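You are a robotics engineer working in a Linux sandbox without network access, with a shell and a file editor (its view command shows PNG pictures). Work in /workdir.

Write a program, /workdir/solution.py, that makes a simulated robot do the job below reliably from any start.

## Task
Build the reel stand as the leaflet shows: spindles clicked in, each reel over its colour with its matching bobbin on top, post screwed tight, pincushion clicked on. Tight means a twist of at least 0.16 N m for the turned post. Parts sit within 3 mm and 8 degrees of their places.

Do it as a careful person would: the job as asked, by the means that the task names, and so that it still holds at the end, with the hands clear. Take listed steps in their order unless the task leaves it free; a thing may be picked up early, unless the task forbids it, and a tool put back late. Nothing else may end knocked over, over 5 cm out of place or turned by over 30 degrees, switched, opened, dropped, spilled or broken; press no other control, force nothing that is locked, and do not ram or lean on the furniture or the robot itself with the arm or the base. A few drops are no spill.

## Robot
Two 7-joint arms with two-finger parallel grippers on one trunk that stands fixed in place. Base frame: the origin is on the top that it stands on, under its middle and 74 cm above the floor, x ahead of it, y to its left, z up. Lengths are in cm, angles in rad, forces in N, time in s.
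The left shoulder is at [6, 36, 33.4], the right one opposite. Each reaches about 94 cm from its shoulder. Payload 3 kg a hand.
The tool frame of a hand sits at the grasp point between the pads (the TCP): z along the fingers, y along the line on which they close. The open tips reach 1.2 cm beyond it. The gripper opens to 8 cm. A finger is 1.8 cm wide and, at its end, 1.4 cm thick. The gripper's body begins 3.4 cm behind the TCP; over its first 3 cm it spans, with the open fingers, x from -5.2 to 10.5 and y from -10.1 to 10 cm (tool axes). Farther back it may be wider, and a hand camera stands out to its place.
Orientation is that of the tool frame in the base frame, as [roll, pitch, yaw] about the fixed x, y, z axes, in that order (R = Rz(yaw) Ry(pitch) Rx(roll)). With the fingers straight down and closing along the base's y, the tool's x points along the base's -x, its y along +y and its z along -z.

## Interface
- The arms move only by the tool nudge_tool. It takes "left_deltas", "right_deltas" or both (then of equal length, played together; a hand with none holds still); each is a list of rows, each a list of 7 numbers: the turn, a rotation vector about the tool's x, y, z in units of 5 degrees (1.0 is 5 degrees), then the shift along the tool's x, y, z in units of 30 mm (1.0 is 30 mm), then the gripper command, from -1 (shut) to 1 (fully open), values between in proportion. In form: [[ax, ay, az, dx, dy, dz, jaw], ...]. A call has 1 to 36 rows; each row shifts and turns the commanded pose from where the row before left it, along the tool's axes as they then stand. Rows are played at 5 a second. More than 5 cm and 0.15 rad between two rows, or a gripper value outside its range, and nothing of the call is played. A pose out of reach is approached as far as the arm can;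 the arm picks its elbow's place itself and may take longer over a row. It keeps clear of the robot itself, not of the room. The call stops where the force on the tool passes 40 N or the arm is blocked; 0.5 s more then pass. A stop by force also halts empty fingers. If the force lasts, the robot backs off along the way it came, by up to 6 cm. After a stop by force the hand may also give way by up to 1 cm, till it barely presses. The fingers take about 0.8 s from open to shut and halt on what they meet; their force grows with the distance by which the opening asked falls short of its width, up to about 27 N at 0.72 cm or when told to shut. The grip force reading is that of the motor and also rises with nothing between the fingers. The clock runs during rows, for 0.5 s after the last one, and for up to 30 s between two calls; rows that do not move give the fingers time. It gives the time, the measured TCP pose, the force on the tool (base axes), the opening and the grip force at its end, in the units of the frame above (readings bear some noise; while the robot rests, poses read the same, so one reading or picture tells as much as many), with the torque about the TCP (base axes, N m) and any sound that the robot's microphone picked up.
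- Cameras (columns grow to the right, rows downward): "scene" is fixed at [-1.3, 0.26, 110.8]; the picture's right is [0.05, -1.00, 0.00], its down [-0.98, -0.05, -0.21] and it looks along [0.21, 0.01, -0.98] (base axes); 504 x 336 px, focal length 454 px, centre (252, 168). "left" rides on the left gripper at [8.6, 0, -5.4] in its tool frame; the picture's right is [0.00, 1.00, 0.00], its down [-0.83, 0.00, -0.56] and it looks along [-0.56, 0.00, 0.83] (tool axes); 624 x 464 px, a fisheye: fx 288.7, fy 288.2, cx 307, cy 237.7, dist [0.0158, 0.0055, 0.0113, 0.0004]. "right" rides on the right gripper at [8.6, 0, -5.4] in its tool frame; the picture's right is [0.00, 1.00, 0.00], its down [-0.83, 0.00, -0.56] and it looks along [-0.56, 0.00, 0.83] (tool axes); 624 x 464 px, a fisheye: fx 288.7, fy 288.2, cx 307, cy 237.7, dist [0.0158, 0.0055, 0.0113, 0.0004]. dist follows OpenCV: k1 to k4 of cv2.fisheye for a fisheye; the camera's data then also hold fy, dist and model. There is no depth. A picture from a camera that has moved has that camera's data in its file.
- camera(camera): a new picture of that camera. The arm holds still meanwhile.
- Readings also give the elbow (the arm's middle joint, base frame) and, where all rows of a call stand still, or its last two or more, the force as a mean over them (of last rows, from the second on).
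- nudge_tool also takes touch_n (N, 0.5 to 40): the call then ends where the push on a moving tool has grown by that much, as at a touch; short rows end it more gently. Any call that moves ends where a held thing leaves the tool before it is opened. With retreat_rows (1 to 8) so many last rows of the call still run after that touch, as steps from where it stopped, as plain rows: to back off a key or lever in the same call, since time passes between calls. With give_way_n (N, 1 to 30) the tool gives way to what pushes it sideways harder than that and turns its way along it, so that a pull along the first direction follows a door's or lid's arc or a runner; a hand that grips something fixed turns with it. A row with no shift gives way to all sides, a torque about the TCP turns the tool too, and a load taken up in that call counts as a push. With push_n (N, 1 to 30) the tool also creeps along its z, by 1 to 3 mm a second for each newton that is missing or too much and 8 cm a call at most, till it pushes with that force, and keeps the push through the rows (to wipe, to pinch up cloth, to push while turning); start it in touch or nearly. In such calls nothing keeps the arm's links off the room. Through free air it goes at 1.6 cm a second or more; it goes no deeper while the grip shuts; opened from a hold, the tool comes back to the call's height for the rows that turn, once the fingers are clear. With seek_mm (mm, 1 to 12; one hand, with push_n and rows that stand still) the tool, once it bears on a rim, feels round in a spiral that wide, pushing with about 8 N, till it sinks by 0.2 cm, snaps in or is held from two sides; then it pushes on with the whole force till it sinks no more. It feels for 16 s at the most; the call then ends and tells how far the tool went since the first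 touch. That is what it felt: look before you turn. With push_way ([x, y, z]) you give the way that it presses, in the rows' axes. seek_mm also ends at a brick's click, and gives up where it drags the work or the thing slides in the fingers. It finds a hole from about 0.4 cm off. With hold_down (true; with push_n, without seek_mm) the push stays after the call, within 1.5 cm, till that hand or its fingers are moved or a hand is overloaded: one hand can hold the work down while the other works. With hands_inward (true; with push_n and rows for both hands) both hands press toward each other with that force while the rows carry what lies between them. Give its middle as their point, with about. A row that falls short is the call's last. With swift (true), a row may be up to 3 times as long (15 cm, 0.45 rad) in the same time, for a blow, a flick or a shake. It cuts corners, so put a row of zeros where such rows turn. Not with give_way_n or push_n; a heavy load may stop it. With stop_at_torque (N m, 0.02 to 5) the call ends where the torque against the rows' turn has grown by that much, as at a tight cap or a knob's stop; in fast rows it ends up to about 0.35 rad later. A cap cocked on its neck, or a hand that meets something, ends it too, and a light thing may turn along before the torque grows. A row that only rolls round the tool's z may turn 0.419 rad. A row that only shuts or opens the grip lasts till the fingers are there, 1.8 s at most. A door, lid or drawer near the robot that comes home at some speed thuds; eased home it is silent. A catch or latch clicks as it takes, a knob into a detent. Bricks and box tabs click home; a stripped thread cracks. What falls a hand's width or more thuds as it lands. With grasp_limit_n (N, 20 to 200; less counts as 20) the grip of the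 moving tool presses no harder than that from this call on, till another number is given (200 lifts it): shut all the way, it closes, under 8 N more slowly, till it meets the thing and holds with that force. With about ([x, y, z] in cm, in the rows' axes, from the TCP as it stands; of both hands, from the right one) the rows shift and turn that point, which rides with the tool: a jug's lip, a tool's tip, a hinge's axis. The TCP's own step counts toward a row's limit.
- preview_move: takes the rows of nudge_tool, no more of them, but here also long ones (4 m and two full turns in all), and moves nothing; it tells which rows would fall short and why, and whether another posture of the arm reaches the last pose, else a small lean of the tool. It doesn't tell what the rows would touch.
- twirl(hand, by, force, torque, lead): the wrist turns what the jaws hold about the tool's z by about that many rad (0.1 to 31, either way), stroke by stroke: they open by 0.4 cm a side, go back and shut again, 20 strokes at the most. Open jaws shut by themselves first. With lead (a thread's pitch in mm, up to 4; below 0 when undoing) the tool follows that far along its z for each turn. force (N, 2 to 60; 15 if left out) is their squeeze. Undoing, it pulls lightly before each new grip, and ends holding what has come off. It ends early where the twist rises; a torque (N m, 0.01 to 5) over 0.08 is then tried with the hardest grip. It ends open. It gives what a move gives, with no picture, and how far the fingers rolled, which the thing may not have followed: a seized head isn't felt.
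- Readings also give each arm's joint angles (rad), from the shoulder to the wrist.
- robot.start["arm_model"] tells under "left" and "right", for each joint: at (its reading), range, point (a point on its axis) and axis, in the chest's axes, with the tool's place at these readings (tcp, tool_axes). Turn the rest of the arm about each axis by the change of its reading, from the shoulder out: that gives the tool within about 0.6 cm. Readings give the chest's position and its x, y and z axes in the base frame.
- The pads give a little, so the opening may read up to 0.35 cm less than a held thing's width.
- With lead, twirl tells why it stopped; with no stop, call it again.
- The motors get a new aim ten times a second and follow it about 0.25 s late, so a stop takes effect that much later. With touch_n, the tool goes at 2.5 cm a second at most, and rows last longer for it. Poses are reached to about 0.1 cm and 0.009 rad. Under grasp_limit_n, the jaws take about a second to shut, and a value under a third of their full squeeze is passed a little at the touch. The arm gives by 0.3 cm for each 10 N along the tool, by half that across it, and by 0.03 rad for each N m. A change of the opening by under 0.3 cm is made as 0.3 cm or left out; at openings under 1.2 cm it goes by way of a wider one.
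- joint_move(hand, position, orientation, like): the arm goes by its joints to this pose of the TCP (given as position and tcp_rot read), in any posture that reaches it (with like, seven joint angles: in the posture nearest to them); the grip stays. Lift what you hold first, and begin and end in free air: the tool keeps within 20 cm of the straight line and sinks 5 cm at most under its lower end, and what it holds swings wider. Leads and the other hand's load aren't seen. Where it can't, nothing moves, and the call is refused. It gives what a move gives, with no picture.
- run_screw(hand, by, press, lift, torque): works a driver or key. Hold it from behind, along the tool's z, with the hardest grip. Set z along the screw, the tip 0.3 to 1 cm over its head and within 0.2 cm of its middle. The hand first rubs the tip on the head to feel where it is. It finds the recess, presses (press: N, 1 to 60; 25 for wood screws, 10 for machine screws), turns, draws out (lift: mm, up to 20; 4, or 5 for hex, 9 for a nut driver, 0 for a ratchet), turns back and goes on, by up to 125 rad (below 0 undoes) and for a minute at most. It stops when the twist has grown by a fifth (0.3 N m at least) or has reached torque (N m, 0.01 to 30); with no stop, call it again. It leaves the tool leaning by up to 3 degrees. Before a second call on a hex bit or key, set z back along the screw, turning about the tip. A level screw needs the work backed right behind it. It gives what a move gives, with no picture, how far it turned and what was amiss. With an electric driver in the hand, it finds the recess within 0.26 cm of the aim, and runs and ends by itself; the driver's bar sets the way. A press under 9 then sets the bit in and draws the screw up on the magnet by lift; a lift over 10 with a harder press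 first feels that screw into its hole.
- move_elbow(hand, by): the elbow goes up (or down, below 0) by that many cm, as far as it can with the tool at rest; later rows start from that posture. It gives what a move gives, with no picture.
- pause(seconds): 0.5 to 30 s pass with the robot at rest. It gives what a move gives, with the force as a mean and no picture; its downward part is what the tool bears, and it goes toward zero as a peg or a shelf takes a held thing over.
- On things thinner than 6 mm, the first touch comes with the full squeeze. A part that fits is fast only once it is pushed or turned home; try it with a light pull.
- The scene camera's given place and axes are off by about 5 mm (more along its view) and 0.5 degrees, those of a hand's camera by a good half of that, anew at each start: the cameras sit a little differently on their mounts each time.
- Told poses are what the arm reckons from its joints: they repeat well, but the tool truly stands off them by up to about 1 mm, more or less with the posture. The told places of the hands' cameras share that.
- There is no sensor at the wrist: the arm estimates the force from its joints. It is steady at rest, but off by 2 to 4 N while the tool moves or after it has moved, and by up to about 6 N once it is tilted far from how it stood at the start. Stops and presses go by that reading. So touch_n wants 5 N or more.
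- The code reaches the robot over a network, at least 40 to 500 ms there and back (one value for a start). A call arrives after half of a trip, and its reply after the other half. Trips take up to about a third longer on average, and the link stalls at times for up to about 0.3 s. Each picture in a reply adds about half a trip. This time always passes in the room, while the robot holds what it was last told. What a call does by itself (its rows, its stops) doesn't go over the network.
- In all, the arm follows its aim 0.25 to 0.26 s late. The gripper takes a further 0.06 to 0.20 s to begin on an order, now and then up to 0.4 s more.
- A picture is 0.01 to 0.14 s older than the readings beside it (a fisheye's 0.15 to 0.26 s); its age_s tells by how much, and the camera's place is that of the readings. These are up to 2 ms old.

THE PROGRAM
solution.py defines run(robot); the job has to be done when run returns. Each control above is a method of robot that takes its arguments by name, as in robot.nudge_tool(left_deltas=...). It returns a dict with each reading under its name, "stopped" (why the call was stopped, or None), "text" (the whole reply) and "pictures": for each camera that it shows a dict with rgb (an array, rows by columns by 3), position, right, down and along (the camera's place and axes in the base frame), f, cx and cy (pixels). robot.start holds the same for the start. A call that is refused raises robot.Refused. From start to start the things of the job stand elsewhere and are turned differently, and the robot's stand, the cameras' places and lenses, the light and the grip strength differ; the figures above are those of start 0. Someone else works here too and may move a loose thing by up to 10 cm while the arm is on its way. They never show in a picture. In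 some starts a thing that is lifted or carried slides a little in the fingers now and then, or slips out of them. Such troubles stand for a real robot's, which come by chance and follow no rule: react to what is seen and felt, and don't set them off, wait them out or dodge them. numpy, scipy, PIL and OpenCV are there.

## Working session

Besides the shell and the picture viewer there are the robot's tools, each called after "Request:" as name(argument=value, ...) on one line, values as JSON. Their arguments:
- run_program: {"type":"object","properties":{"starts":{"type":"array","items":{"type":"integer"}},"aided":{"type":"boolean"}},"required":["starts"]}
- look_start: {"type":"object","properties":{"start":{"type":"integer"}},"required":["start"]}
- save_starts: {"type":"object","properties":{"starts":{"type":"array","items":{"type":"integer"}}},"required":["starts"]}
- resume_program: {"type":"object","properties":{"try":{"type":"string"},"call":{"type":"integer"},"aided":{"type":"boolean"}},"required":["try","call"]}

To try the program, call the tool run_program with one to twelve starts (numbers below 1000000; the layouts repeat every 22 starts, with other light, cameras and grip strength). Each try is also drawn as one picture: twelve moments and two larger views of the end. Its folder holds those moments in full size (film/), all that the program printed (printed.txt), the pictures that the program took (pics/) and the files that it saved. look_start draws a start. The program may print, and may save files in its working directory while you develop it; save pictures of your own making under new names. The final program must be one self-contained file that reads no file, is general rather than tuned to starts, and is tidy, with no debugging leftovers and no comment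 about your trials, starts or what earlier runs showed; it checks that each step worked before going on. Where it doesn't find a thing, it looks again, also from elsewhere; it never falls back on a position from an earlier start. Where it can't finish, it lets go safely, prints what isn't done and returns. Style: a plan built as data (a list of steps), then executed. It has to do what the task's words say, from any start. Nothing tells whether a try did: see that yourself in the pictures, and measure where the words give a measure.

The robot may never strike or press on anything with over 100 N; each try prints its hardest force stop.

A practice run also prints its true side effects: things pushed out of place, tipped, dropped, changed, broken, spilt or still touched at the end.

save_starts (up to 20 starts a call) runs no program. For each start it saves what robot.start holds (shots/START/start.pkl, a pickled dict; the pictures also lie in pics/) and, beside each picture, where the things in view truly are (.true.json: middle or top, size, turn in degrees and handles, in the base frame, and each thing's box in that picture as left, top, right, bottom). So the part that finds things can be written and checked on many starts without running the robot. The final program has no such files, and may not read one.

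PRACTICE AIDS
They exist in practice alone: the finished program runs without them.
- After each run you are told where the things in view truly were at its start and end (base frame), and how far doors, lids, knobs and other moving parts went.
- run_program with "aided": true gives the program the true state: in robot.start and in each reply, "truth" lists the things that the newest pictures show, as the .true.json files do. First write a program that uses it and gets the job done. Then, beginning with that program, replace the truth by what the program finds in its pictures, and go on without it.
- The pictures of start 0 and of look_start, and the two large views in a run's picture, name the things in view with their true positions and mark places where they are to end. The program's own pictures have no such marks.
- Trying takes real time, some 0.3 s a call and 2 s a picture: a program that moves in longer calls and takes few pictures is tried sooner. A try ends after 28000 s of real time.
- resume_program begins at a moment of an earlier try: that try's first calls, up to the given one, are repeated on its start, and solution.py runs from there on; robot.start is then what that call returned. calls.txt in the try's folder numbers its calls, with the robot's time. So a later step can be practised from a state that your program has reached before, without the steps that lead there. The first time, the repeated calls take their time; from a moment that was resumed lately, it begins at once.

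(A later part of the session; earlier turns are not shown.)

```bash
cd /workdir; wc -l dev/src/*.py solution.py
```

```text
    69 dev/src/10_head.py
   202 dev/src/20_shapes.py
   132 dev/src/30_view.py
   326 dev/src/40_find.py
   178 dev/src/50_arm.py
   268 dev/src/60_bench.py
   435 dev/src/70_job.py
  1633 solution.py
  3243 total
```

```bash
cd /workdir; cat dev/src/10_head.py dev/src/20_*.py; cat dev/build.sh; cat dev/trace.py
```

```text
"""Builds the reel stand with two arms, guided by the hands' cameras.

Lengths are in cm, angles in rad and forces in N, in the robot's base frame unless said otherwise.
"""
import contextlib
import itertools
from collections import Counter
from dataclasses import dataclass, field, replace
from functools import cached_property

import cv2
import numpy as np
from scipy.spatial import cKDTree
from scipy.spatial.transform import Rotation

UP = np.array([0.0, 0.0, 1.0])


class Trouble(Exception):
    """A step did not go as it should."""


def unit(v):
    v = np.asarray(v, float)
    return v / (np.linalg.norm(v, axis=-1, keepdims=True) + 1e-12)


def turn(vector):
    """The rotation matrix of a rotation vector."""
    return cv2.Rodrigues(np.asarray(vector, float))[0]


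def circle(count):
    """Unit vectors evenly spread round the z axis."""
    angles = (np.arange(count) + 0.5) * 2 * np.pi / count
    return np.c_[np.cos(angles), np.sin(angles), np.zeros(count)]


@dataclass(frozen=True, eq=False)
class Pose:
    at: np.ndarray
    axes: np.ndarray = field(default_factory=lambda: np.eye(3))

    def outer(self, points):
        """Points of this frame, given in the frame round it."""
        return np.asarray(points, float) @ self.axes.T + self.at

    def inner(self, points):
        return (np.asarray(points, float) - self.at) @ self.axes

    def __mul__(self, other):
        return Pose(self.outer(other.at), self.axes @ other.axes)

    def inverse(self):
        back = np.linalg.inv(self.axes)
        return Pose(-back @ self.at, back)

    def moved(self, shift, spin=(0, 0, 0)):
        return Pose(self.at + shift, turn(spin) @ self.axes)

    @property
    def axis(self):
        return self.axes[:, 2]


def standing(x, y, z=0.0, yaw=0.0):
    return Pose(np.array([x, y, z], float), turn(yaw * UP))


# ---------------------------------------------------------------- shapes

def crosses_box(start, ends, low, high):
    """Which of the sight lines from start to ends pass through a box."""
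    run = ends - start
    run = np.where(np.abs(run) < 1e-9, 1e-9, run)
    first, second = (low - start) / run, (high - start) / run
    enter, leave = np.minimum(first, second).max(-1), np.maximum(first, second).min(-1)
    return (enter < leave) & (enter < 1) & (leave > 0)


def rim(radius, centre):
    """Points and tangents of a level circle."""
    out = circle(int(np.clip(24 * radius, 12, 40)))
    return centre + radius * out, np.cross(UP, out)


def joined(pairs):
    return tuple(np.vstack(part) for part in zip(*pairs))


class Lathe:
    """A part that is round about its z axis.

    The profile lists (radius, height) from the foot up. Rims are the circles that show as edges, and
    `paint` numbers the profile's coloured stretches. The TCP belongs at the height `grip` when the
    fingers come from above the part, and at `waist` when they come from its side.
    """

    def __init__(self, name, profile, rims, grip, waist, paint=(), reversible=False):
        self.name, self.grip, self.waist, self.reversible = name, grip, waist, reversible
        self.profile = np.array(profile, float)
        self.radius, self.height = self.profile.max(axis=0)
        self.width = 2 * self.radius_at(waist)
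        self.rims = joined(rim(radius, height * UP) for radius, height in rims)
        patches = []
        for k, (start, end) in enumerate(zip(self.profile, self.profile[1:])):
            length = np.linalg.norm(end - start)
            count = int(np.ceil(length / 0.3))
            normal = unit([end[1] - start[1], start[0] - end[0]])
            patches += [(*(start + (end - start) * (i + 0.5) / count), *normal, length / count, k in paint)
                        for i in range(count)]
        self.bands = np.array(patches)
        slants = np.arctan2(-np.diff(self.profile[:, 0]), np.diff(self.profile[:, 1]))
        bends = [(*corner, np.cos(slant), np.sin(slant))
                 for corner, below, above in zip(self.profile[1:], slants, slants[1:]) if above - below < 0.7
                 for slant in np.arange(below + 0.04, above, 0.08)]
        self.flanks = np.array([*self.bands[self.bands[:, 2] > 0.15, :4], *bends])
        out = circle(12)
        self.cloud = np.vstack([r * out + z * UP for r, z in self.bands[:, :2]])
        self.normals = np.vstack([across * out + up * UP for across, up in self.bands[:, 2:4]])
        self.areas = np.repeat(self.bands[:, 0] * self.bands[:, 4], len(out))
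        self.painted = np.repeat(self.bands[:, 5] > 0, len(out))

    def radius_at(self, heights):
        return np.interp(heights, self.profile[:, 1] + 1e-6 * np.arange(len(self.profile)), self.profile[:, 0])

    def hides(self, eye, points, skip=0.05, margin=0.1):
        """Which points the part, grown by the margin, hides from the eye; sight lines begin `skip` from them."""
        towards = unit(eye - points)
        nearest = np.maximum(((0.5 * self.height * UP - points) * towards).sum(-1), 0)
        half = np.hypot(self.radius, self.height / 2)
        runs = np.maximum(nearest[:, None] - half, skip) + np.arange(0, 2 * half, 0.2)
        along = points[:, None] + runs[..., None] * towards[:, None]
        radii = self.radius_at(along[..., 2])
        return ((radii > 0) & (np.hypot(along[..., 0], along[..., 1]) < radii + margin)).any(axis=1)

    def outline(self, eye):
        """The rims and the silhouette that can be seen from the eye, as points and tangents."""
        radius, height, across, up = self.flanks.T
        cosine = (across * radius - up * (eye[2] - height)) / (across * np.hypot(eye[0], eye[1]) + 1e-9)
        pairs = [self.rims]
        for side in (-1, 1):
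            angle = np.arctan2(eye[1], eye[0]) + side * np.arccos(np.clip(cosine, -1, 1))
            out = np.c_[np.cos(angle), np.sin(angle), 0 * angle]
            points = radius[:, None] * out + height[:, None] * UP
            tangents = unit(np.cross(across[:, None] * out + up[:, None] * UP, eye - points))
            pairs.append((points[np.abs(cosine) < 1], tangents[np.abs(cosine) < 1]))
        points, tangents = joined(pairs)
        seen = ~self.hides(eye, points, 0.25, -0.03)
        return points[seen], tangents[seen]


class Blocks:
    """A thing made of boxes, each given by two corners; their top edges and the marks show as edges."""

    def __init__(self, name, boxes, marks=()):
        self.name = name
        self.boxes = [(np.array(low, float), np.array(high, float)) for low, high in boxes]
        self.radius = max(np.abs(np.array(box)[:, :2]).max() for box in self.boxes)
        self.height = max(high[2] for _, high in self.boxes)
        edges, cloud = list(marks), []
        for low, high in self.boxes:
            corners = np.array([[low[0], low[1]], [high[0], low[1]], [high[0], high[1]], [low[0], high[1]]])
            corners = np.c_[corners, np.full(4, high[2])]
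            for start, end in zip(corners, np.roll(corners, 1, axis=0)):
                points = np.linspace(start, end, int(np.linalg.norm(end - start) / 0.6) + 2)[1:-1]
                edges.append((points, np.tile(unit(end - start), (len(points), 1))))
            spans = [np.linspace(a, b, int((b - a) / 0.8) + 2) for a, b in zip(low, high)]
            grid = np.stack(np.meshgrid(*spans), -1).reshape(-1, 3)
            cloud.append(grid[(np.isclose(grid, low) | np.isclose(grid, high)).any(axis=1)])
        self.edges, self.cloud = joined(edges), np.vstack(cloud)

    def hides(self, eye, points):
        return np.any([crosses_box(eye, points, low + 0.03, high - 0.03) for low, high in self.boxes], axis=0)

    def outline(self, eye):
        seen = ~self.hides(eye, self.edges[0])
        return self.edges[0][seen], self.edges[1][seen]


# The places on the base and the rack are given in their own frames.
SOCKETS = {"red": (-10.25, 3.0, 4.8), "yellow": (-4.25, 3.0, 4.8), "green": (1.75, 3.0, 4.8),
           "blue": (-10.25, -3.0, 2.4), "purple": (-4.25, -3.0, 2.4), "pink": (1.75, -3.0, 2.4)}
STUD = (9.5, 0.0, 2.4)
RACK_SLOTS = [(x, y, 0.6) for x in (-2.1, 2.1) for y in (4.2, 0.0, -4.2)]
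TENON, COLLAR_TOP, SHOULDER = 1.4, 2.6, 6.0

BASE = Blocks("base", [((-13.7, -5.95, 0), (13.7, 5.95, 2.4)), ((-13.7, 0, 2.4), (5.2, 5.95, 4.8))],
              [rim(2.2, np.array(socket)) for socket in SOCKETS.values()])
RACK = Blocks("rack", [((-3.8, -6.0, 0), (3.8, 6.0, 2.0))])
LEAFLET = Blocks("leaflet", [((0, -20.9, -0.3), (30, 20.9, 0))])
LEAFLET_LEAN = 1.05
SPINDLE = Lathe("spindle", [(0, 0), (0.3, 0), (0.38, 0.3), (0.38, 1.4), (0.7, 1.4), (0.7, 2.6), (0.3, 2.6), (0.3, 9.1),
                            (0.17, 9.6), (0, 9.6)],
                rims=[(0.7, 1.4), (0.7, 2.6), (0.17, 9.6)], grip=8.6, waist=6.8)
REEL = Lathe("reel", [(0, 0), (0.4, 0), (1.15, 0), (1.55, 0), (1.55, 0.4), (1.45, 0.4), (1.45, 4.1), (1.55, 4.1),
                      (1.55, 4.5), (1.15, 4.5), (0.4, 4.5), (0, 4.5)],
             rims=[(1.55, 0), (1.55, 4.1), (1.55, 4.5), (1.15, 4.5), (0.36, 4.5)],
             grip=4.2, waist=3.4, paint=[1, 5, 9], reversible=True)
BOBBIN = Lathe("bobbin", [(0, 0), (0.35, 0), (1.04, 0), (1.04, 1.2), (0.35, 1.2), (0, 1.2)],
               rims=[(1.04, 0), (1.04, 1.2), (0.35, 1.2)], grip=1.4, waist=0.6, paint=[1, 2, 3], reversible=True)
POST = Lathe("post", [(0, 0), (1.52, 0), (1.52, 0.6), (1.2, 1.05), (1.22, 1.6), (1.4, 2.4), (1.4, 4.8), (1.22, 6.0),
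                      (0.6, 6.0), (0.6, 6.75), (0.48, 7.0), (0, 7.0)],
             rims=[(1.52, 0), (1.22, 6.0), (0.48, 7.0)], grip=4.6, waist=4.2)
CUSHION = Lathe("pincushion", [(0, 0), (1.64, 0), (2.23, 1.18), (2.54, 1.67), (2.62, 2.3), (2.54, 2.83), (2.18, 3.58),
                               (1.21, 4.2), (0.65, 4.43), (0, 4.48)],
                rims=[(1.64, 0), (2.23, 1.18)], grip=2.3, waist=2.3, paint=range(2, 9))


@dataclass(eq=False)
class Thing:
    """A thing on the table.

    `on` is the base or rack that it sits in, `known` tells whether its pose can be trusted,
    and `placed` is the step that has put it at its final place.
    """
    shape: object
    colour: str = ""
    pose: Pose = standing(0, 0)
    on: object = None
    known: bool = False
    placed: object = None

    @property
    def name(self):
        return f"{self.colour} {self.shape.name}".strip()

    @property
    def middle(self):
        return self.pose.outer(0.5 * self.shape.height * UP)

    @property
    def cloud(self):
        return self.pose.outer(self.shape.cloud)

    @property
    def top(self):
        return self.cloud[:, 2].max()

    def hides(self, eye, points):
        return self.shape.hides(self.pose.inner(eye), self.pose.inner(points))


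# The hand as boxes in the tool's frame: body, camera, its bracket, the box opposite, and the wrist.
HAND_BOXES = [(np.array(low), np.array(high)) for low, high in (
    ((-2.0, -10.3, -10.5), (2.0, 10.3, -3.35)), ((7.2, -1.7, -8.6), (11.1, 1.7, -5.0)),
    ((2.0, -1.7, -10.0), (7.2, 1.7, -7.0)), ((-5.5, -2.0, -8.5), (-2.0, 2.0, -4.6)),
    ((-3.2, -10.5, -12.5), (3.2, 10.5, -5.5)), ((-6.0, -6.0, -30.0), (6.0, 8.0, -10.5)))]


def corners(boxes):
    return np.array([corner for box in boxes for corner in itertools.product(*zip(*box))])


# The body, the camera and the box opposite without any margin, which the robot keeps off its own feet.
HAND_OUTLINE = np.vstack([np.linspace(start, end, 13) for box in (
    ((-1.8, -9.2, -10.0), (1.8, 9.2, -3.4)), ((7.2, -1.2, -8.4), (10.1, 1.2, -5.1)),
    ((-5.5, -1.6, -8.2), (-1.8, 1.6, -4.6))) for start, end in itertools.combinations(corners([box]), 2)])
KEEP_OFF = 10.45


def finger_boxes(opening):
    """The two fingers as boxes in the tool's frame, each from the tip up."""
    boxes = []
    for inner, outer, top, bottom in ((0.0, 1.45, -0.6, 1.2), (0.75, 2.2, -1.5, -0.6), (1.5, 2.7, -3.4, -1.5)):
        near, far = opening / 2 + inner, opening / 2 + outer
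        boxes.append((np.array([-0.95, near, top]), np.array([0.95, far, bottom])))
        boxes.append((np.array([-0.95, -far, top]), np.array([0.95, -near, bottom])))
    return boxes


#!/bin/sh
# dev build (with traces) -> solution.py
cd /workdir; (cat dev/src/[1-9]*.py; echo; echo; cat dev/trace.py) > solution.py; python3 -c "import ast;ast.parse(open('solution.py').read())"
np.set_printoptions(precision=3,suppress=True,linewidth=220)
LOG=[]
def note(*a):
    if not LOG: LOG.append(open('log.txt','w'))
    print(*a,file=LOG[0],flush=True)
def trace(arm, aim, options=None):
    r=arm.reply
    extra=[l for l in r['text'].split('\n') if not l.startswith(('left','right','chest','t:','head pan','stops so'))]
    note(f"   [{r['t']}] {arm.side[0]} {arm.pose.at} err {(arm.pose.at-aim.at).round(2)} f {arm.force} tz {r[arm.side+'_wrist_torque'][2]} w {arm.opening} {options or ''} {(r['stopped'] or '')[:90]} {' | '.join(e for e in extra if not e.startswith('stopped'))[:200]}")
DUMPS=[]
def dump(bench, thing, views, kind='dump'):
    import pickle
    P=lambda p:(p.at,p.axes)
    things=[bench.base,bench.leaflet,bench.rack,*bench.parts]
    d=dict(aim=things.index(thing),things=[(t.shape.name,t.colour,P(t.pose),things.index(t.on) if t.on else None,t.known) for t in things],
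           views=[dict(picture=v.picture,tool=P(v.tool),opening=v.opening,eye=P(v.eye)) for v in views])
    pickle.dump(d,open(f'{kind}{len(DUMPS)}.pkl','wb')); DUMPS.append(1); note('dump',kind,len(DUMPS)-1,thing.name,thing.pose.at)
_view_init=View.__init__
def _keep(self,picture,*a):
    _view_init(self,picture,*a); self.picture=picture
View.__init__=_keep
```

```bash
cd /workdir; cat dev/src/30_view.py dev/src/40_find.py
```

```text
# ---------------------------------------------------------------- pictures

TABLE_RGB = np.array([195.0, 170.0, 120.0])
# Each colour's windows: hue (middle and half range, in degrees), saturation (least, most), least brightness.
COLOURS = {"red": [(0, 14, 0.52, 1.1, 0.15)], "yellow": [(54, 9, 0.48, 1.1, 0.3), (48, 9, 0.7, 1.1, 0.3)],
           "green": [(118, 40, 0.25, 1.1, 0.12)], "blue": [(220, 22, 0.25, 1.1, 0.1)],
           "purple": [(288, 33, 0.24, 1.1, 0.1)], "pink": [(352, 25, 0.11, 0.54, 0.4)],
           "white": [(0, 200, -1.0, 0.27, 0.6)], "wood": [(38, 11, 0.2, 0.66, 0.35)]}


def table_grid(step, xs=(2, 60), ys=(-43, 43)):
    """Points spread evenly over the table's top."""
    x, y = np.meshgrid(np.arange(*xs, step), np.arange(*ys, step), indexing="ij")
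    return np.c_[x.ravel(), y.ravel(), np.zeros(x.size)]


class View:
    """One picture of a hand's fisheye camera, with the place that it was taken from."""

    def __init__(self, picture, tool, opening):
        self.told = Pose(np.array(picture["position"], float),
                         np.array([picture["right"], picture["down"], picture["along"]], float).T)
        self.eye = self.told
        self.focal = np.array([picture["f"], picture.get("fy", picture["f"])])
        self.centre = np.array([picture["cx"], picture["cy"]])
        self.lens = np.r_[np.asarray(picture["dist"])[::-1], 1.0]
        self.tool, self.opening = tool, opening
        self.rgb = cv2.GaussianBlur(picture["rgb"].astype(np.float32), (0, 0), 0.7)
        self.balance()
        self.hsv = cv2.cvtColor(self.rgb / 255, cv2.COLOR_RGB2HSV)
        self.masks = {}

    def balance(self):
        """Takes out the camera's brightness and colour cast, going by the table's top."""
        top = table_grid(1.0, (6, 46), (-36, 36))
        top = top[self.shows(top)]
        top = top[np.argsort(np.linalg.norm(top - self.eye.at, axis=1))[:1600]]
        colours = self.sample(self.project(top)) + 1
        tint = (colours[:, 1] - colours[:, 2]) / colours[:, 1]
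        wooden = (tint > 0.1) & (tint < 0.45) & (colours[:, 0] < 1.3 * colours[:, 1])
        if wooden.sum() > 50:
            self.rgb *= (TABLE_RGB / np.median(colours[wooden], axis=0)).astype(np.float32)

    def mask(self, colour):
        """How much each pixel is of that colour, from 0 to 1."""
        if colour not in self.masks:
            h, s, v = cv2.split(self.hsv)
            inside = [np.minimum.reduce([(half - np.abs((h - hue + 180) % 360 - 180)) / 6,
                                         (s - least) / 0.1, (most - s) / 0.1, (v - dark) / 0.1])
                      for hue, half, least, most, dark in COLOURS[colour]]
            self.masks[colour] = np.clip(0.5 + np.max(inside, axis=0), 0, 1)
        return self.masks[colour]

    def streaks(self, width):
        """How much each pixel belongs to a streak of light wood, narrower than `width` pixels, from 0 to 1."""
        disc = cv2.getStructuringElement(cv2.MORPH_ELLIPSE, (width, width))
        return np.clip(cv2.morphologyEx(self.rgb[..., 1], cv2.MORPH_TOPHAT, disc) / 40, 0, 1) * self.mask("wood")

    @cached_property
    def grain(self):
        """The products xx, xy and yy of the picture's slopes, which tell how strong its edges are and how they run."""
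        dx, dy = (cv2.Sobel(self.rgb, cv2.CV_32F, *order, scale=0.25) for order in ((1, 0), (0, 1)))
        return cv2.GaussianBlur(np.dstack([(dx * dx).sum(-1), (dx * dy).sum(-1), (dy * dy).sum(-1)]), (0, 0), 0.8)

    def correct(self, mount):
        """Allows for how the camera truly sits: a shift and a turn in its own axes."""
        self.eye = self.told * Pose(mount[:3], turn(mount[3:]))

    def project(self, points):
        q = self.eye.inner(points)
        across = np.hypot(q[..., 0], q[..., 1]) + 1e-9
        angle = np.arctan2(across, q[..., 2])
        bent = angle * np.polyval(self.lens, angle ** 2)
        return q[..., :2] * (bent / across)[..., None] * self.focal + self.centre

    def rays(self, pixels):
        flat = (np.asarray(pixels, float) - self.centre) / self.focal
        angles = np.linspace(0, 1.7, 800)
        angle = np.interp(np.linalg.norm(flat, axis=-1), angles * np.polyval(self.lens, angles ** 2), angles)
        return np.concatenate([unit(flat) * np.sin(angle)[..., None], np.cos(angle)[..., None]], -1) @ self.eye.axes.T

    def sample(self, pixels, image=None):
        image = self.rgb if image is None else image
        flat = np.asarray(pixels, np.float32).reshape(-1, 2)
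        padded = np.r_[flat, np.zeros((-len(flat) % 256 + 256, 2), np.float32)].reshape(-1, 256, 2)
        values = cv2.remap(image, padded, None, cv2.INTER_LINEAR).reshape(-1, *image.shape[2:])
        return values[:len(flat)].reshape(np.shape(pixels)[:-1] + image.shape[2:])

    def shows(self, points):
        """Which points lie in the picture, with no part of the own hand in front of them."""
        pixels = self.project(points)
        height, width = self.rgb.shape[:2]
        inside = np.all((pixels > 4) & (pixels < [width - 5, height - 5]), axis=-1)
        inside &= np.linalg.norm(pixels - self.centre, axis=-1) < 0.49 * width
        eye, ends = self.tool.inner(self.eye.at), self.tool.inner(points)
        for low, high in HAND_BOXES[:1] + finger_boxes(self.opening):
            inside &= ~crosses_box(eye, ends, low - 0.1, high + 0.1)
        return inside

    def edges(self, points, tangents, reach):
        """Looks up to `reach` pixels across a model's edges for the picture's.

        Gives the pixels found, the directions looked along, and the edges' strengths.
        """
        pixels = self.project(points)
        along = unit(self.project(points + 0.01 * tangents) - pixels)
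        normals = np.c_[along[:, 1], -along[:, 0]]
        steps = np.arange(-reach - 1, reach + 1.01, 0.5)
        lines = pixels[:, None] + steps[:, None] * normals[:, None]
        strips = sum(self.sample(lines + k * along[:, None]) for k in (-1, 0, 1)) / 3
        slope = np.linalg.norm(strips[:, 2:] - strips[:, :-2], axis=-1)
        inner, before, after = slope[:, 1:-1], slope[:, :-2], slope[:, 2:]
        peaks = np.where((inner >= before) & (inner >= after), inner, 0)
        best = np.arange(len(pixels)), np.argmax(peaks * np.exp(-(steps[2:-2] / (1.3 * reach)) ** 2), axis=1)
        bend = np.maximum(2 * inner[best] - before[best] - after[best], 1e-6)
        offsets = steps[2:-2][best[1]] + np.clip(0.25 * (after[best] - before[best]) / bend, -0.25, 0.25)
        return pixels + offsets[:, None] * normals, normals, peaks[best]


def least_squares(misses, start, weights, slack, tolerance):
    """Gauss-Newton steps that let misses beyond the tolerance go; `slack` is how far each unknown may be from zero."""
    x = np.array(start, float)
    pull = np.diag(1 / np.asarray(slack, float) ** 2)
    for _ in range(5):
        miss = misses(x)
        slopes = np.array([misses(x + step) - miss for step in 1e-4 * np.eye(len(x))]).T / 1e-4
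        spread = max(tolerance, 1.5 * np.median(np.abs(miss)))
        trust = weights / (1 + (miss / spread) ** 2) ** 2
        x -= np.linalg.solve(slopes.T * trust @ slopes + pull, slopes.T * trust @ miss + pull @ x)
    return x


# ---------------------------------------------------------------- finding things

def open_to_view(view, points, others):
    """Which points neither the hand nor any of the other things hides."""
    seen = view.shows(points)
    if not seen.any():
        return seen
    centre = points.mean(axis=0)
    size = np.linalg.norm(points - centre, axis=1).max()
    line = view.eye.at - centre
    for other in others:
        nearest = centre + line * np.clip((other.middle - centre) @ line / (line @ line), 0, 1)
        if np.linalg.norm(other.middle - nearest) < size + 1.2 * other.shape.radius + other.shape.height / 2:
            seen[seen] = ~other.hides(view.eye.at, points[seen])
    return seen


def match_outlines(views, things, others, reach):
    """Pairs the things' visible edges with the pictures' edges, view by view."""
    matches = []
    for view in views:
        for thing in things:
            points, tangents = thing.shape.outline(thing.pose.inner(view.eye.at))
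            points, tangents = thing.pose.outer(points), tangents @ thing.pose.axes.T
            seen = open_to_view(view, points, [other for other in [*things, *others] if other is not thing])
            if seen.sum() >= 3:
                matches.append((view, points[seen], *view.edges(points[seen], tangents[seen], reach)))
    return matches


def edge_misses(matches, motion):
    return np.concatenate([((view.project(motion.outer(points)) - found) * normals).sum(axis=1)
                           for view, points, found, normals, _ in matches])


def edge_weights(matches):
    return np.concatenate([np.clip((match[4] - 1.0) / 7, 0, 1) for match in matches])


VERB = False
FREE = (3, 3, 3, 0.3, 0.3, 0.3)
FLAT = (3, 3, 1e-4, 1e-4, 1e-4, 0.3)
LEVEL = (3, 3, 3, 1e-4, 1e-4, 0.3)
UPRIGHT = (3, 3, 1e-4, 1e-4, 1e-4, 1e-4)


def fit(views, things, others=(), slack=UPRIGHT, reaches=(6, 3, 2), frame=None):
    """Moves the things together till their edges lie on the pictures'; gives the share that do.

    `slack` is how far they may shift along and turn about the axes of `frame`.
    """
    frame = frame or Pose(things[0].middle)
    x = np.zeros(6)

    def motion(values):
        return frame * Pose(values[:3], turn(values[3:])) * frame.inverse()

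    for reach in reaches:
        matches = match_outlines(views, things, others, reach)
        if sum(len(match[1]) for match in matches) < 10:
            return 0.0
        undo = motion(x).inverse()
        x = least_squares(lambda values: edge_misses(matches, motion(values) * undo), x,
                          edge_weights(matches), slack, 0.3 * reach)
        change = motion(x) * undo
        for thing in things:
            thing.pose = change * thing.pose
    return float(np.mean((np.abs(edge_misses(matches, change)) < 1.0) * edge_weights(matches)))


def calibrate(views):
    """Works out how a camera sits on its hand, from views of the base from several sides."""
    matches, x = [], np.zeros(12)
    for view in views:
        base = Thing(BASE, pose=find_base([view])[0])
        if fit([view], [base], slack=FREE) > 0.6:
            matches += [(view, base.pose.inner(points), *rest)
                        for _, points, *rest in match_outlines([view], [base], [], 2)]
            rough = base.pose
    if len(matches) < 4:
        raise Trouble("the base is seen from too few sides to set the camera by it")

    def misses(values):
        for view in views:
            view.correct(values[:6])
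        return edge_misses(matches, rough * Pose(values[6:9], turn(values[9:])))

    level = [1] * 3 + [0.03] * 3 + [3, 3, 0.003, 0.001, 0.001, 0.3]
    rough = standing(*rough.at[:2], 0, np.arctan2(*rough.axes[1::-1, 0]))
    for tolerance in (30, 5, 0.6):
        x = least_squares(misses, x, edge_weights(matches), level, tolerance)
    miss = np.median(np.abs(misses(x)))
    note('mount', x[:6], miss, len(matches))
    if miss > 0.35:
        raise Trouble("the views of the base do not agree with each other")
    return x[:6]


def seen_colour(views, points, colour, others=()):
    """How much the points are of that colour, over the views that show them."""
    total, count = np.zeros(len(points)), np.zeros(len(points))
    for view in views:
        seen = open_to_view(view, points, others)
        total += seen * view.sample(view.project(points), view.mask(colour))
        count += seen
    return total / np.maximum(count, 1), count


def best_layout(score, xs, ys, yaws, steps):
    """The standing pose that scores highest, where score(places, yaw) rates many places at once."""
    places = table_grid(steps, xs, ys)
    scores = np.array([score(places, yaw) for yaw in yaws])
    k, i = np.unravel_index(np.argmax(scores), scores.shape)
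    return standing(*places[i], yaws[k]), scores[k, i]


class Chart:
    """Values on a grid over the table, to be read at any place."""

    def __init__(self, measure, step, xs=(2, 60), ys=(-43, 43), blur=0.0):
        self.step, self.corner = step, np.array([xs[0], ys[0]])
        self.values = measure(table_grid(step, xs, ys)).reshape(len(np.arange(*xs, step)), -1).astype(np.float32)
        if blur:
            self.values = cv2.GaussianBlur(self.values, (0, 0), blur / step)

    def __call__(self, points):
        cells = np.clip(np.rint((points[..., :2] - self.corner) / self.step), 0, np.array(self.values.shape) - 1)
        return self.values[cells[..., 0].astype(int), cells[..., 1].astype(int)]


def find_base(views):
    """Finds the base by its six coloured discs."""
    charts = {colour: Chart(lambda grid: seen_colour(views, grid + socket[2] * UP, colour)[0], 0.3, blur=1.2)
              for colour, socket in SOCKETS.items()}

    def score(places, yaw):
        return np.mean([np.sqrt(charts[colour](places + turn(yaw * UP) @ socket))
                        for colour, socket in SOCKETS.items()], axis=0)

    pose, rating = best_layout(score, (8, 52), (-25, 25), np.arange(-np.pi, np.pi, 0.04), 0.4)
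    base = Thing(BASE, pose=pose)
    fit(views, [base], slack=FLAT, reaches=(8, 4, 2))
    return base.pose, rating


def find_leaflet(views, others):
    """Finds the leaflet as the white board whose foot and sides border on the table."""
    white = Chart(lambda grid: seen_colour(views, grid, "white", others)[0], 0.5, xs=(20, 80), blur=0.4)
    half = LEAFLET.boxes[0][1][1]
    across = np.linspace(1 - half, half - 1, 25)
    inside = [(0.7, y, 0) for y in across]
    outside = [(-0.7, y, 0) for y in across] + [(0.5, side * (half + gap), 0) for side in (-1, 1) for gap in (1, 2, 3)]

    def score(places, yaw):
        return sum(sign * white(places[:, None] + np.array(probes) @ turn(yaw * UP).T).mean(axis=1)
                   for sign, probes in ((1, inside), (-1, outside)))

    pose, rating = best_layout(score, (30, 70), (-25, 25), np.arange(-0.8, 0.8, 0.025), 0.5)
    leaflet = Thing(LEAFLET, pose=pose * Pose(np.zeros(3), turn([0, -LEAFLET_LEAN, 0])))
    fit(views, [leaflet], others, FLAT, (8, 4), frame=Pose(pose.at))
    return leaflet.pose, np.sqrt(max(rating, 0))


def paint_score(views, shape, colour, feet, axes, others):
    """How well the part's colour fills, and keeps within, its outline for each place of its foot."""
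    total, count = np.zeros(len(feet)), np.zeros(len(feet))
    middle = 0.5 * shape.height * axes[:, 2]
    cloud, normals = shape.cloud[::5] @ axes.T, shape.normals[::5] @ axes.T
    areas, painted = shape.areas[::5], shape.painted[::5]
    for view in views:
        seen = open_to_view(view, feet + middle, others)
        if not seen.any():
            continue
        mask, towards = view.mask(colour), unit(view.eye.at - feet[seen] - middle)
        facing = np.maximum(towards @ normals.T, 0) * areas
        filled = view.sample(view.project(feet[seen, None] + cloud), mask)
        inside = (facing * filled * np.where(painted, 1, -0.5)).sum(axis=1) / (facing @ painted + 1e-6)
        first = unit(np.cross(towards, [0.6, 0.8, 0.0]))
        outward = circle(12)[:, :2] @ np.stack([first, np.cross(towards, first)], axis=1)
        around = feet[seen, None] + cloud[np.argmax(outward @ cloud.T, axis=2)] + 0.4 * outward
        outside = view.sample(view.project(around), mask).mean(axis=1)
        weight = np.linalg.norm(view.eye.at - feet[seen], axis=1) ** -2
        total[seen] += weight * (inside - 1.5 * outside)
        count[seen] += weight
    return total / (count + 1e-4)


def edge_score(views, shape, feet, axes, others):
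    """How well the part's outline lies on the pictures' edges for each place of its foot."""
    total, count = np.zeros(len(feet)), np.zeros(len(feet))
    cells = np.unique(feet // 5, axis=0, return_inverse=True)[1].ravel()
    for view in views:
        seen = open_to_view(view, feet + 0.6 * shape.height * axes[:, 2], others)
        for cell in np.unique(cells[seen]):
            near = seen & (cells == cell)
            pose = Pose(feet[near].mean(axis=0), axes)
            points, tangents = (part[::2] @ axes.T for part in shape.outline(pose.inner(view.eye.at)))
            u, v = unit(view.project(pose.at + points + 0.01 * tangents) - view.project(pose.at + points)).T
            xx, xy, yy = np.moveaxis(view.sample(view.project(feet[near, None] + points), view.grain), -1, 0)
            along = xx * u * u + 2 * xy * u * v + yy * v * v
            sharp = np.sqrt(np.abs(xx + yy - along)) - 2 * np.sqrt(np.abs(along))
            total[near] += np.clip(sharp / 7, 0, 1).mean(axis=1)
            count[near] += 1
    return 1.5 * total / (count + 0.3)


def clear_of(points, things, margin):
    """Which points lie farther than the margin from all the things, seen from above."""
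    clear = np.ones(len(points), bool)
    for thing in things:
        cloud = thing.cloud[:, :2].astype(np.float32)
        corners = cv2.convexHull(cloud)[:, 0]
        outward = unit((np.roll(corners, -1, axis=0) - corners) @ [[0, -1], [1, 0]])
        near = np.flatnonzero(np.all((points[:, :2] > cloud.min(0) - margin) & (points[:, :2] < cloud.max(0) + margin), 1))
        clear[near] &= ((points[near, None, :2] - corners) * outward).sum(-1).max(axis=1) > margin
    return clear


def rate(views, part, feet, axes, others):
    """How well the part, turned to these axes, fits the pictures with its foot at each of these places."""
    if not part.colour:
        return edge_score(views, part.shape, feet, axes, others)
    return paint_score(views, part.shape, part.colour, feet, axes, others)


def best_fit(views, part, guesses, others, refine, tries=4):
    """The best of the part's guessed poses once they are fitted to the edges, and how sure it is, from 0 to 1.

    Each guess is a pair of axes and many places of the foot; refine(thing) fits a thing and gives the quality.
    """
    peaks = []
    for axes, feet in guesses:
        ratings = rate(views, part, feet, axes, others) if len(feet) else np.zeros(0)
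        for _ in range(tries):
            if ratings.max(initial=0) > 0.15:
                best = np.argmax(ratings)
                peaks.append((ratings[best], replace(part, pose=Pose(feet[best], axes))))
                ratings[np.linalg.norm(feet - feet[best], axis=1) < 0.8] = 0
    peaks = sorted(peaks, key=lambda peak: -peak[0])[:tries]
    fitted = [(part.pose, 0.0)]
    for _, thing in peaks:
        quality = refine(thing)
        rating = rate(views, part, thing.pose.at[None], thing.pose.axes, others)[0]
        fitted.append((thing.pose, (min(rating, 0.8) + quality) / 2))
        if VERB: print('      ', thing.middle.round(2), thing.pose.axis.round(2), round(_, 2), round(rating, 2), round(quality, 2))
    return max(fitted, key=lambda found: found[1])


def find_standing(views, part, others, within=None):
    """Finds a part that stands on the table, anywhere or within that distance of where it was."""
    feet = table_grid(0.25) if within is None else table_grid(0.2, *(part.pose.at[:2, None] + [-within, within]))
    if part.colour:
        marks = feet + 0.7 * part.shape.height * UP
        feet = feet[np.max([view.sample(view.project(marks), view.mask(part.colour)) for view in views], axis=0) > 0.4]
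    feet = feet[clear_of(feet, others, 0.7 * part.shape.radius)]
    return best_fit(views, part, [(np.eye(3), feet)], others, lambda thing: fit(views, [thing], others))


def find_again(view, part, others):
    """Finds a part close to where it was, and lying or standing as it did."""
    def refine(thing):
        return fit([view], [thing], others, FLAT, (9, 6, 3, 2))

    return max((best_fit([view], part, [(part.pose.axes, part.pose.at + shifts)], others, refine, 2)
                for shifts in (np.zeros((1, 3)), table_grid(0.1, (-1.6, 1.6), (-1.6, 1.6)))), key=lambda found: found[1])


def attitudes(shape):
    """Axes that point all ways, closely enough for the part's length: a ring for each tilt, the upright one first."""
    count = 2 * int(1.5 * shape.height + 2)
    tilts = np.linspace(0, np.pi, count + 1)[:count // 2 + 1 if shape.reversible else None]
    return [[turn(tilt * side) for side in circle(max(1, int(2 * count * np.sin(tilt))))] for tilt in tilts]


def find_fallen(views, part, others, place, holes):
    """Finds a part near the place in any attitude: where the views agree on its colour, or stuck in one of the holes."""
    shape, step = part.shape, 0.15 + part.shape.radius / 10
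    low = np.array([*place[:2] - 16, 0])
    voxels = np.stack(np.meshgrid(*map(np.arange, low, low + [32, 32, 15], [step] * 3), indexing="ij"), -1)
    marks = [view.mask(part.colour) if part.colour else view.streaks(int(10 + 12 * shape.width)) for view in views]
    volume = np.mean([view.sample(view.project(voxels), mark) for view, mark in zip(views, marks)], axis=0)
    known = cKDTree(np.vstack([other.cloud for other in others]))
    volume[volume > 0.2] *= known.query(voxels[volume > 0.2], distance_upper_bound=0.3)[0] > 0.3
    middles = voxels[volume > max(0.35, np.quantile(volume, 0.985))]
    middles = middles[(middles[:, 2] > 0.3) & clear_of(middles, [other for other in others if other.shape is LEAFLET], 0)]
    holes = [hole for hole in holes if np.linalg.norm((hole - place)[:2]) < 12]
    core = shape.cloud[shape.painted | (not part.colour)]
    core = (core[::len(core) // 24 | 1] - 0.5 * shape.height * UP) * [0.6, 0.6, 0.9]

    def fullest(axes):
        cells = np.rint((middles - low) / step).astype(int)[:, None] + np.rint(core @ axes.T / step).astype(int)
        fill = volume.ravel()[np.ravel_multi_index(cells.T, volume.shape, mode="clip")].mean(axis=0)
        return fill.max(initial=0), axes, middles[np.argsort(-fill)[:300]] - 0.5 * shape.height * axes[:, 2]

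    found = []
    for ring in attitudes(shape):
        upright = not found
        ranked = sorted(map(fullest, ring), key=lambda guess: -guess[0])
        guesses = [guess[1:] for guess in ranked[:None if part.colour else 4] if guess[0] > 0.4]
        guesses += [(axes, np.array([hole - depth * axes[:, 2] for hole in holes for depth in (0.2, 0.6, 1.0, 1.4)]))
                    for axes in ring if axes[2, 2] > 0.8]
        pose, sureness = best_fit(views, part, guesses, others,
                                  lambda thing: fit(views, [thing], others, LEVEL if upright else FREE), 3)
        found.append((pose, sureness + 0.05 * upright))
    return max(found, key=lambda pair: pair[1])


def find_rack(views, slots, others):
    """Finds the rack by its outline and by the spindles that stand in the given slots."""
    def measure(grid):
        return edge_score(views, SPINDLE, grid + slots[0][2] * UP, np.eye(3), others) * clear_of(grid, others, 1.5)

    chart = Chart(measure, 0.2, (10, 64), (-48, 12), blur=0.15)

    def score(places, yaw):
        scores = chart(places[:, None] + np.array(slots) @ turn(yaw * UP).T).mean(axis=1)
        best = np.argsort(-scores)[:20]
        scores[best] += edge_score(views, RACK, places[best], turn(yaw * UP), others) / len(slots)
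        return scores

    pose, _ = best_layout(score, (14, 60), (-44, 8), np.arange(-np.pi, np.pi, 0.05), 0.2)
    group = [Thing(RACK, pose=pose)] + [Thing(SPINDLE, pose=pose * Pose(np.array(slot))) for slot in slots]
    quality = fit(views, group, others, FLAT, (3, 2))
    return group[0].pose, quality
```

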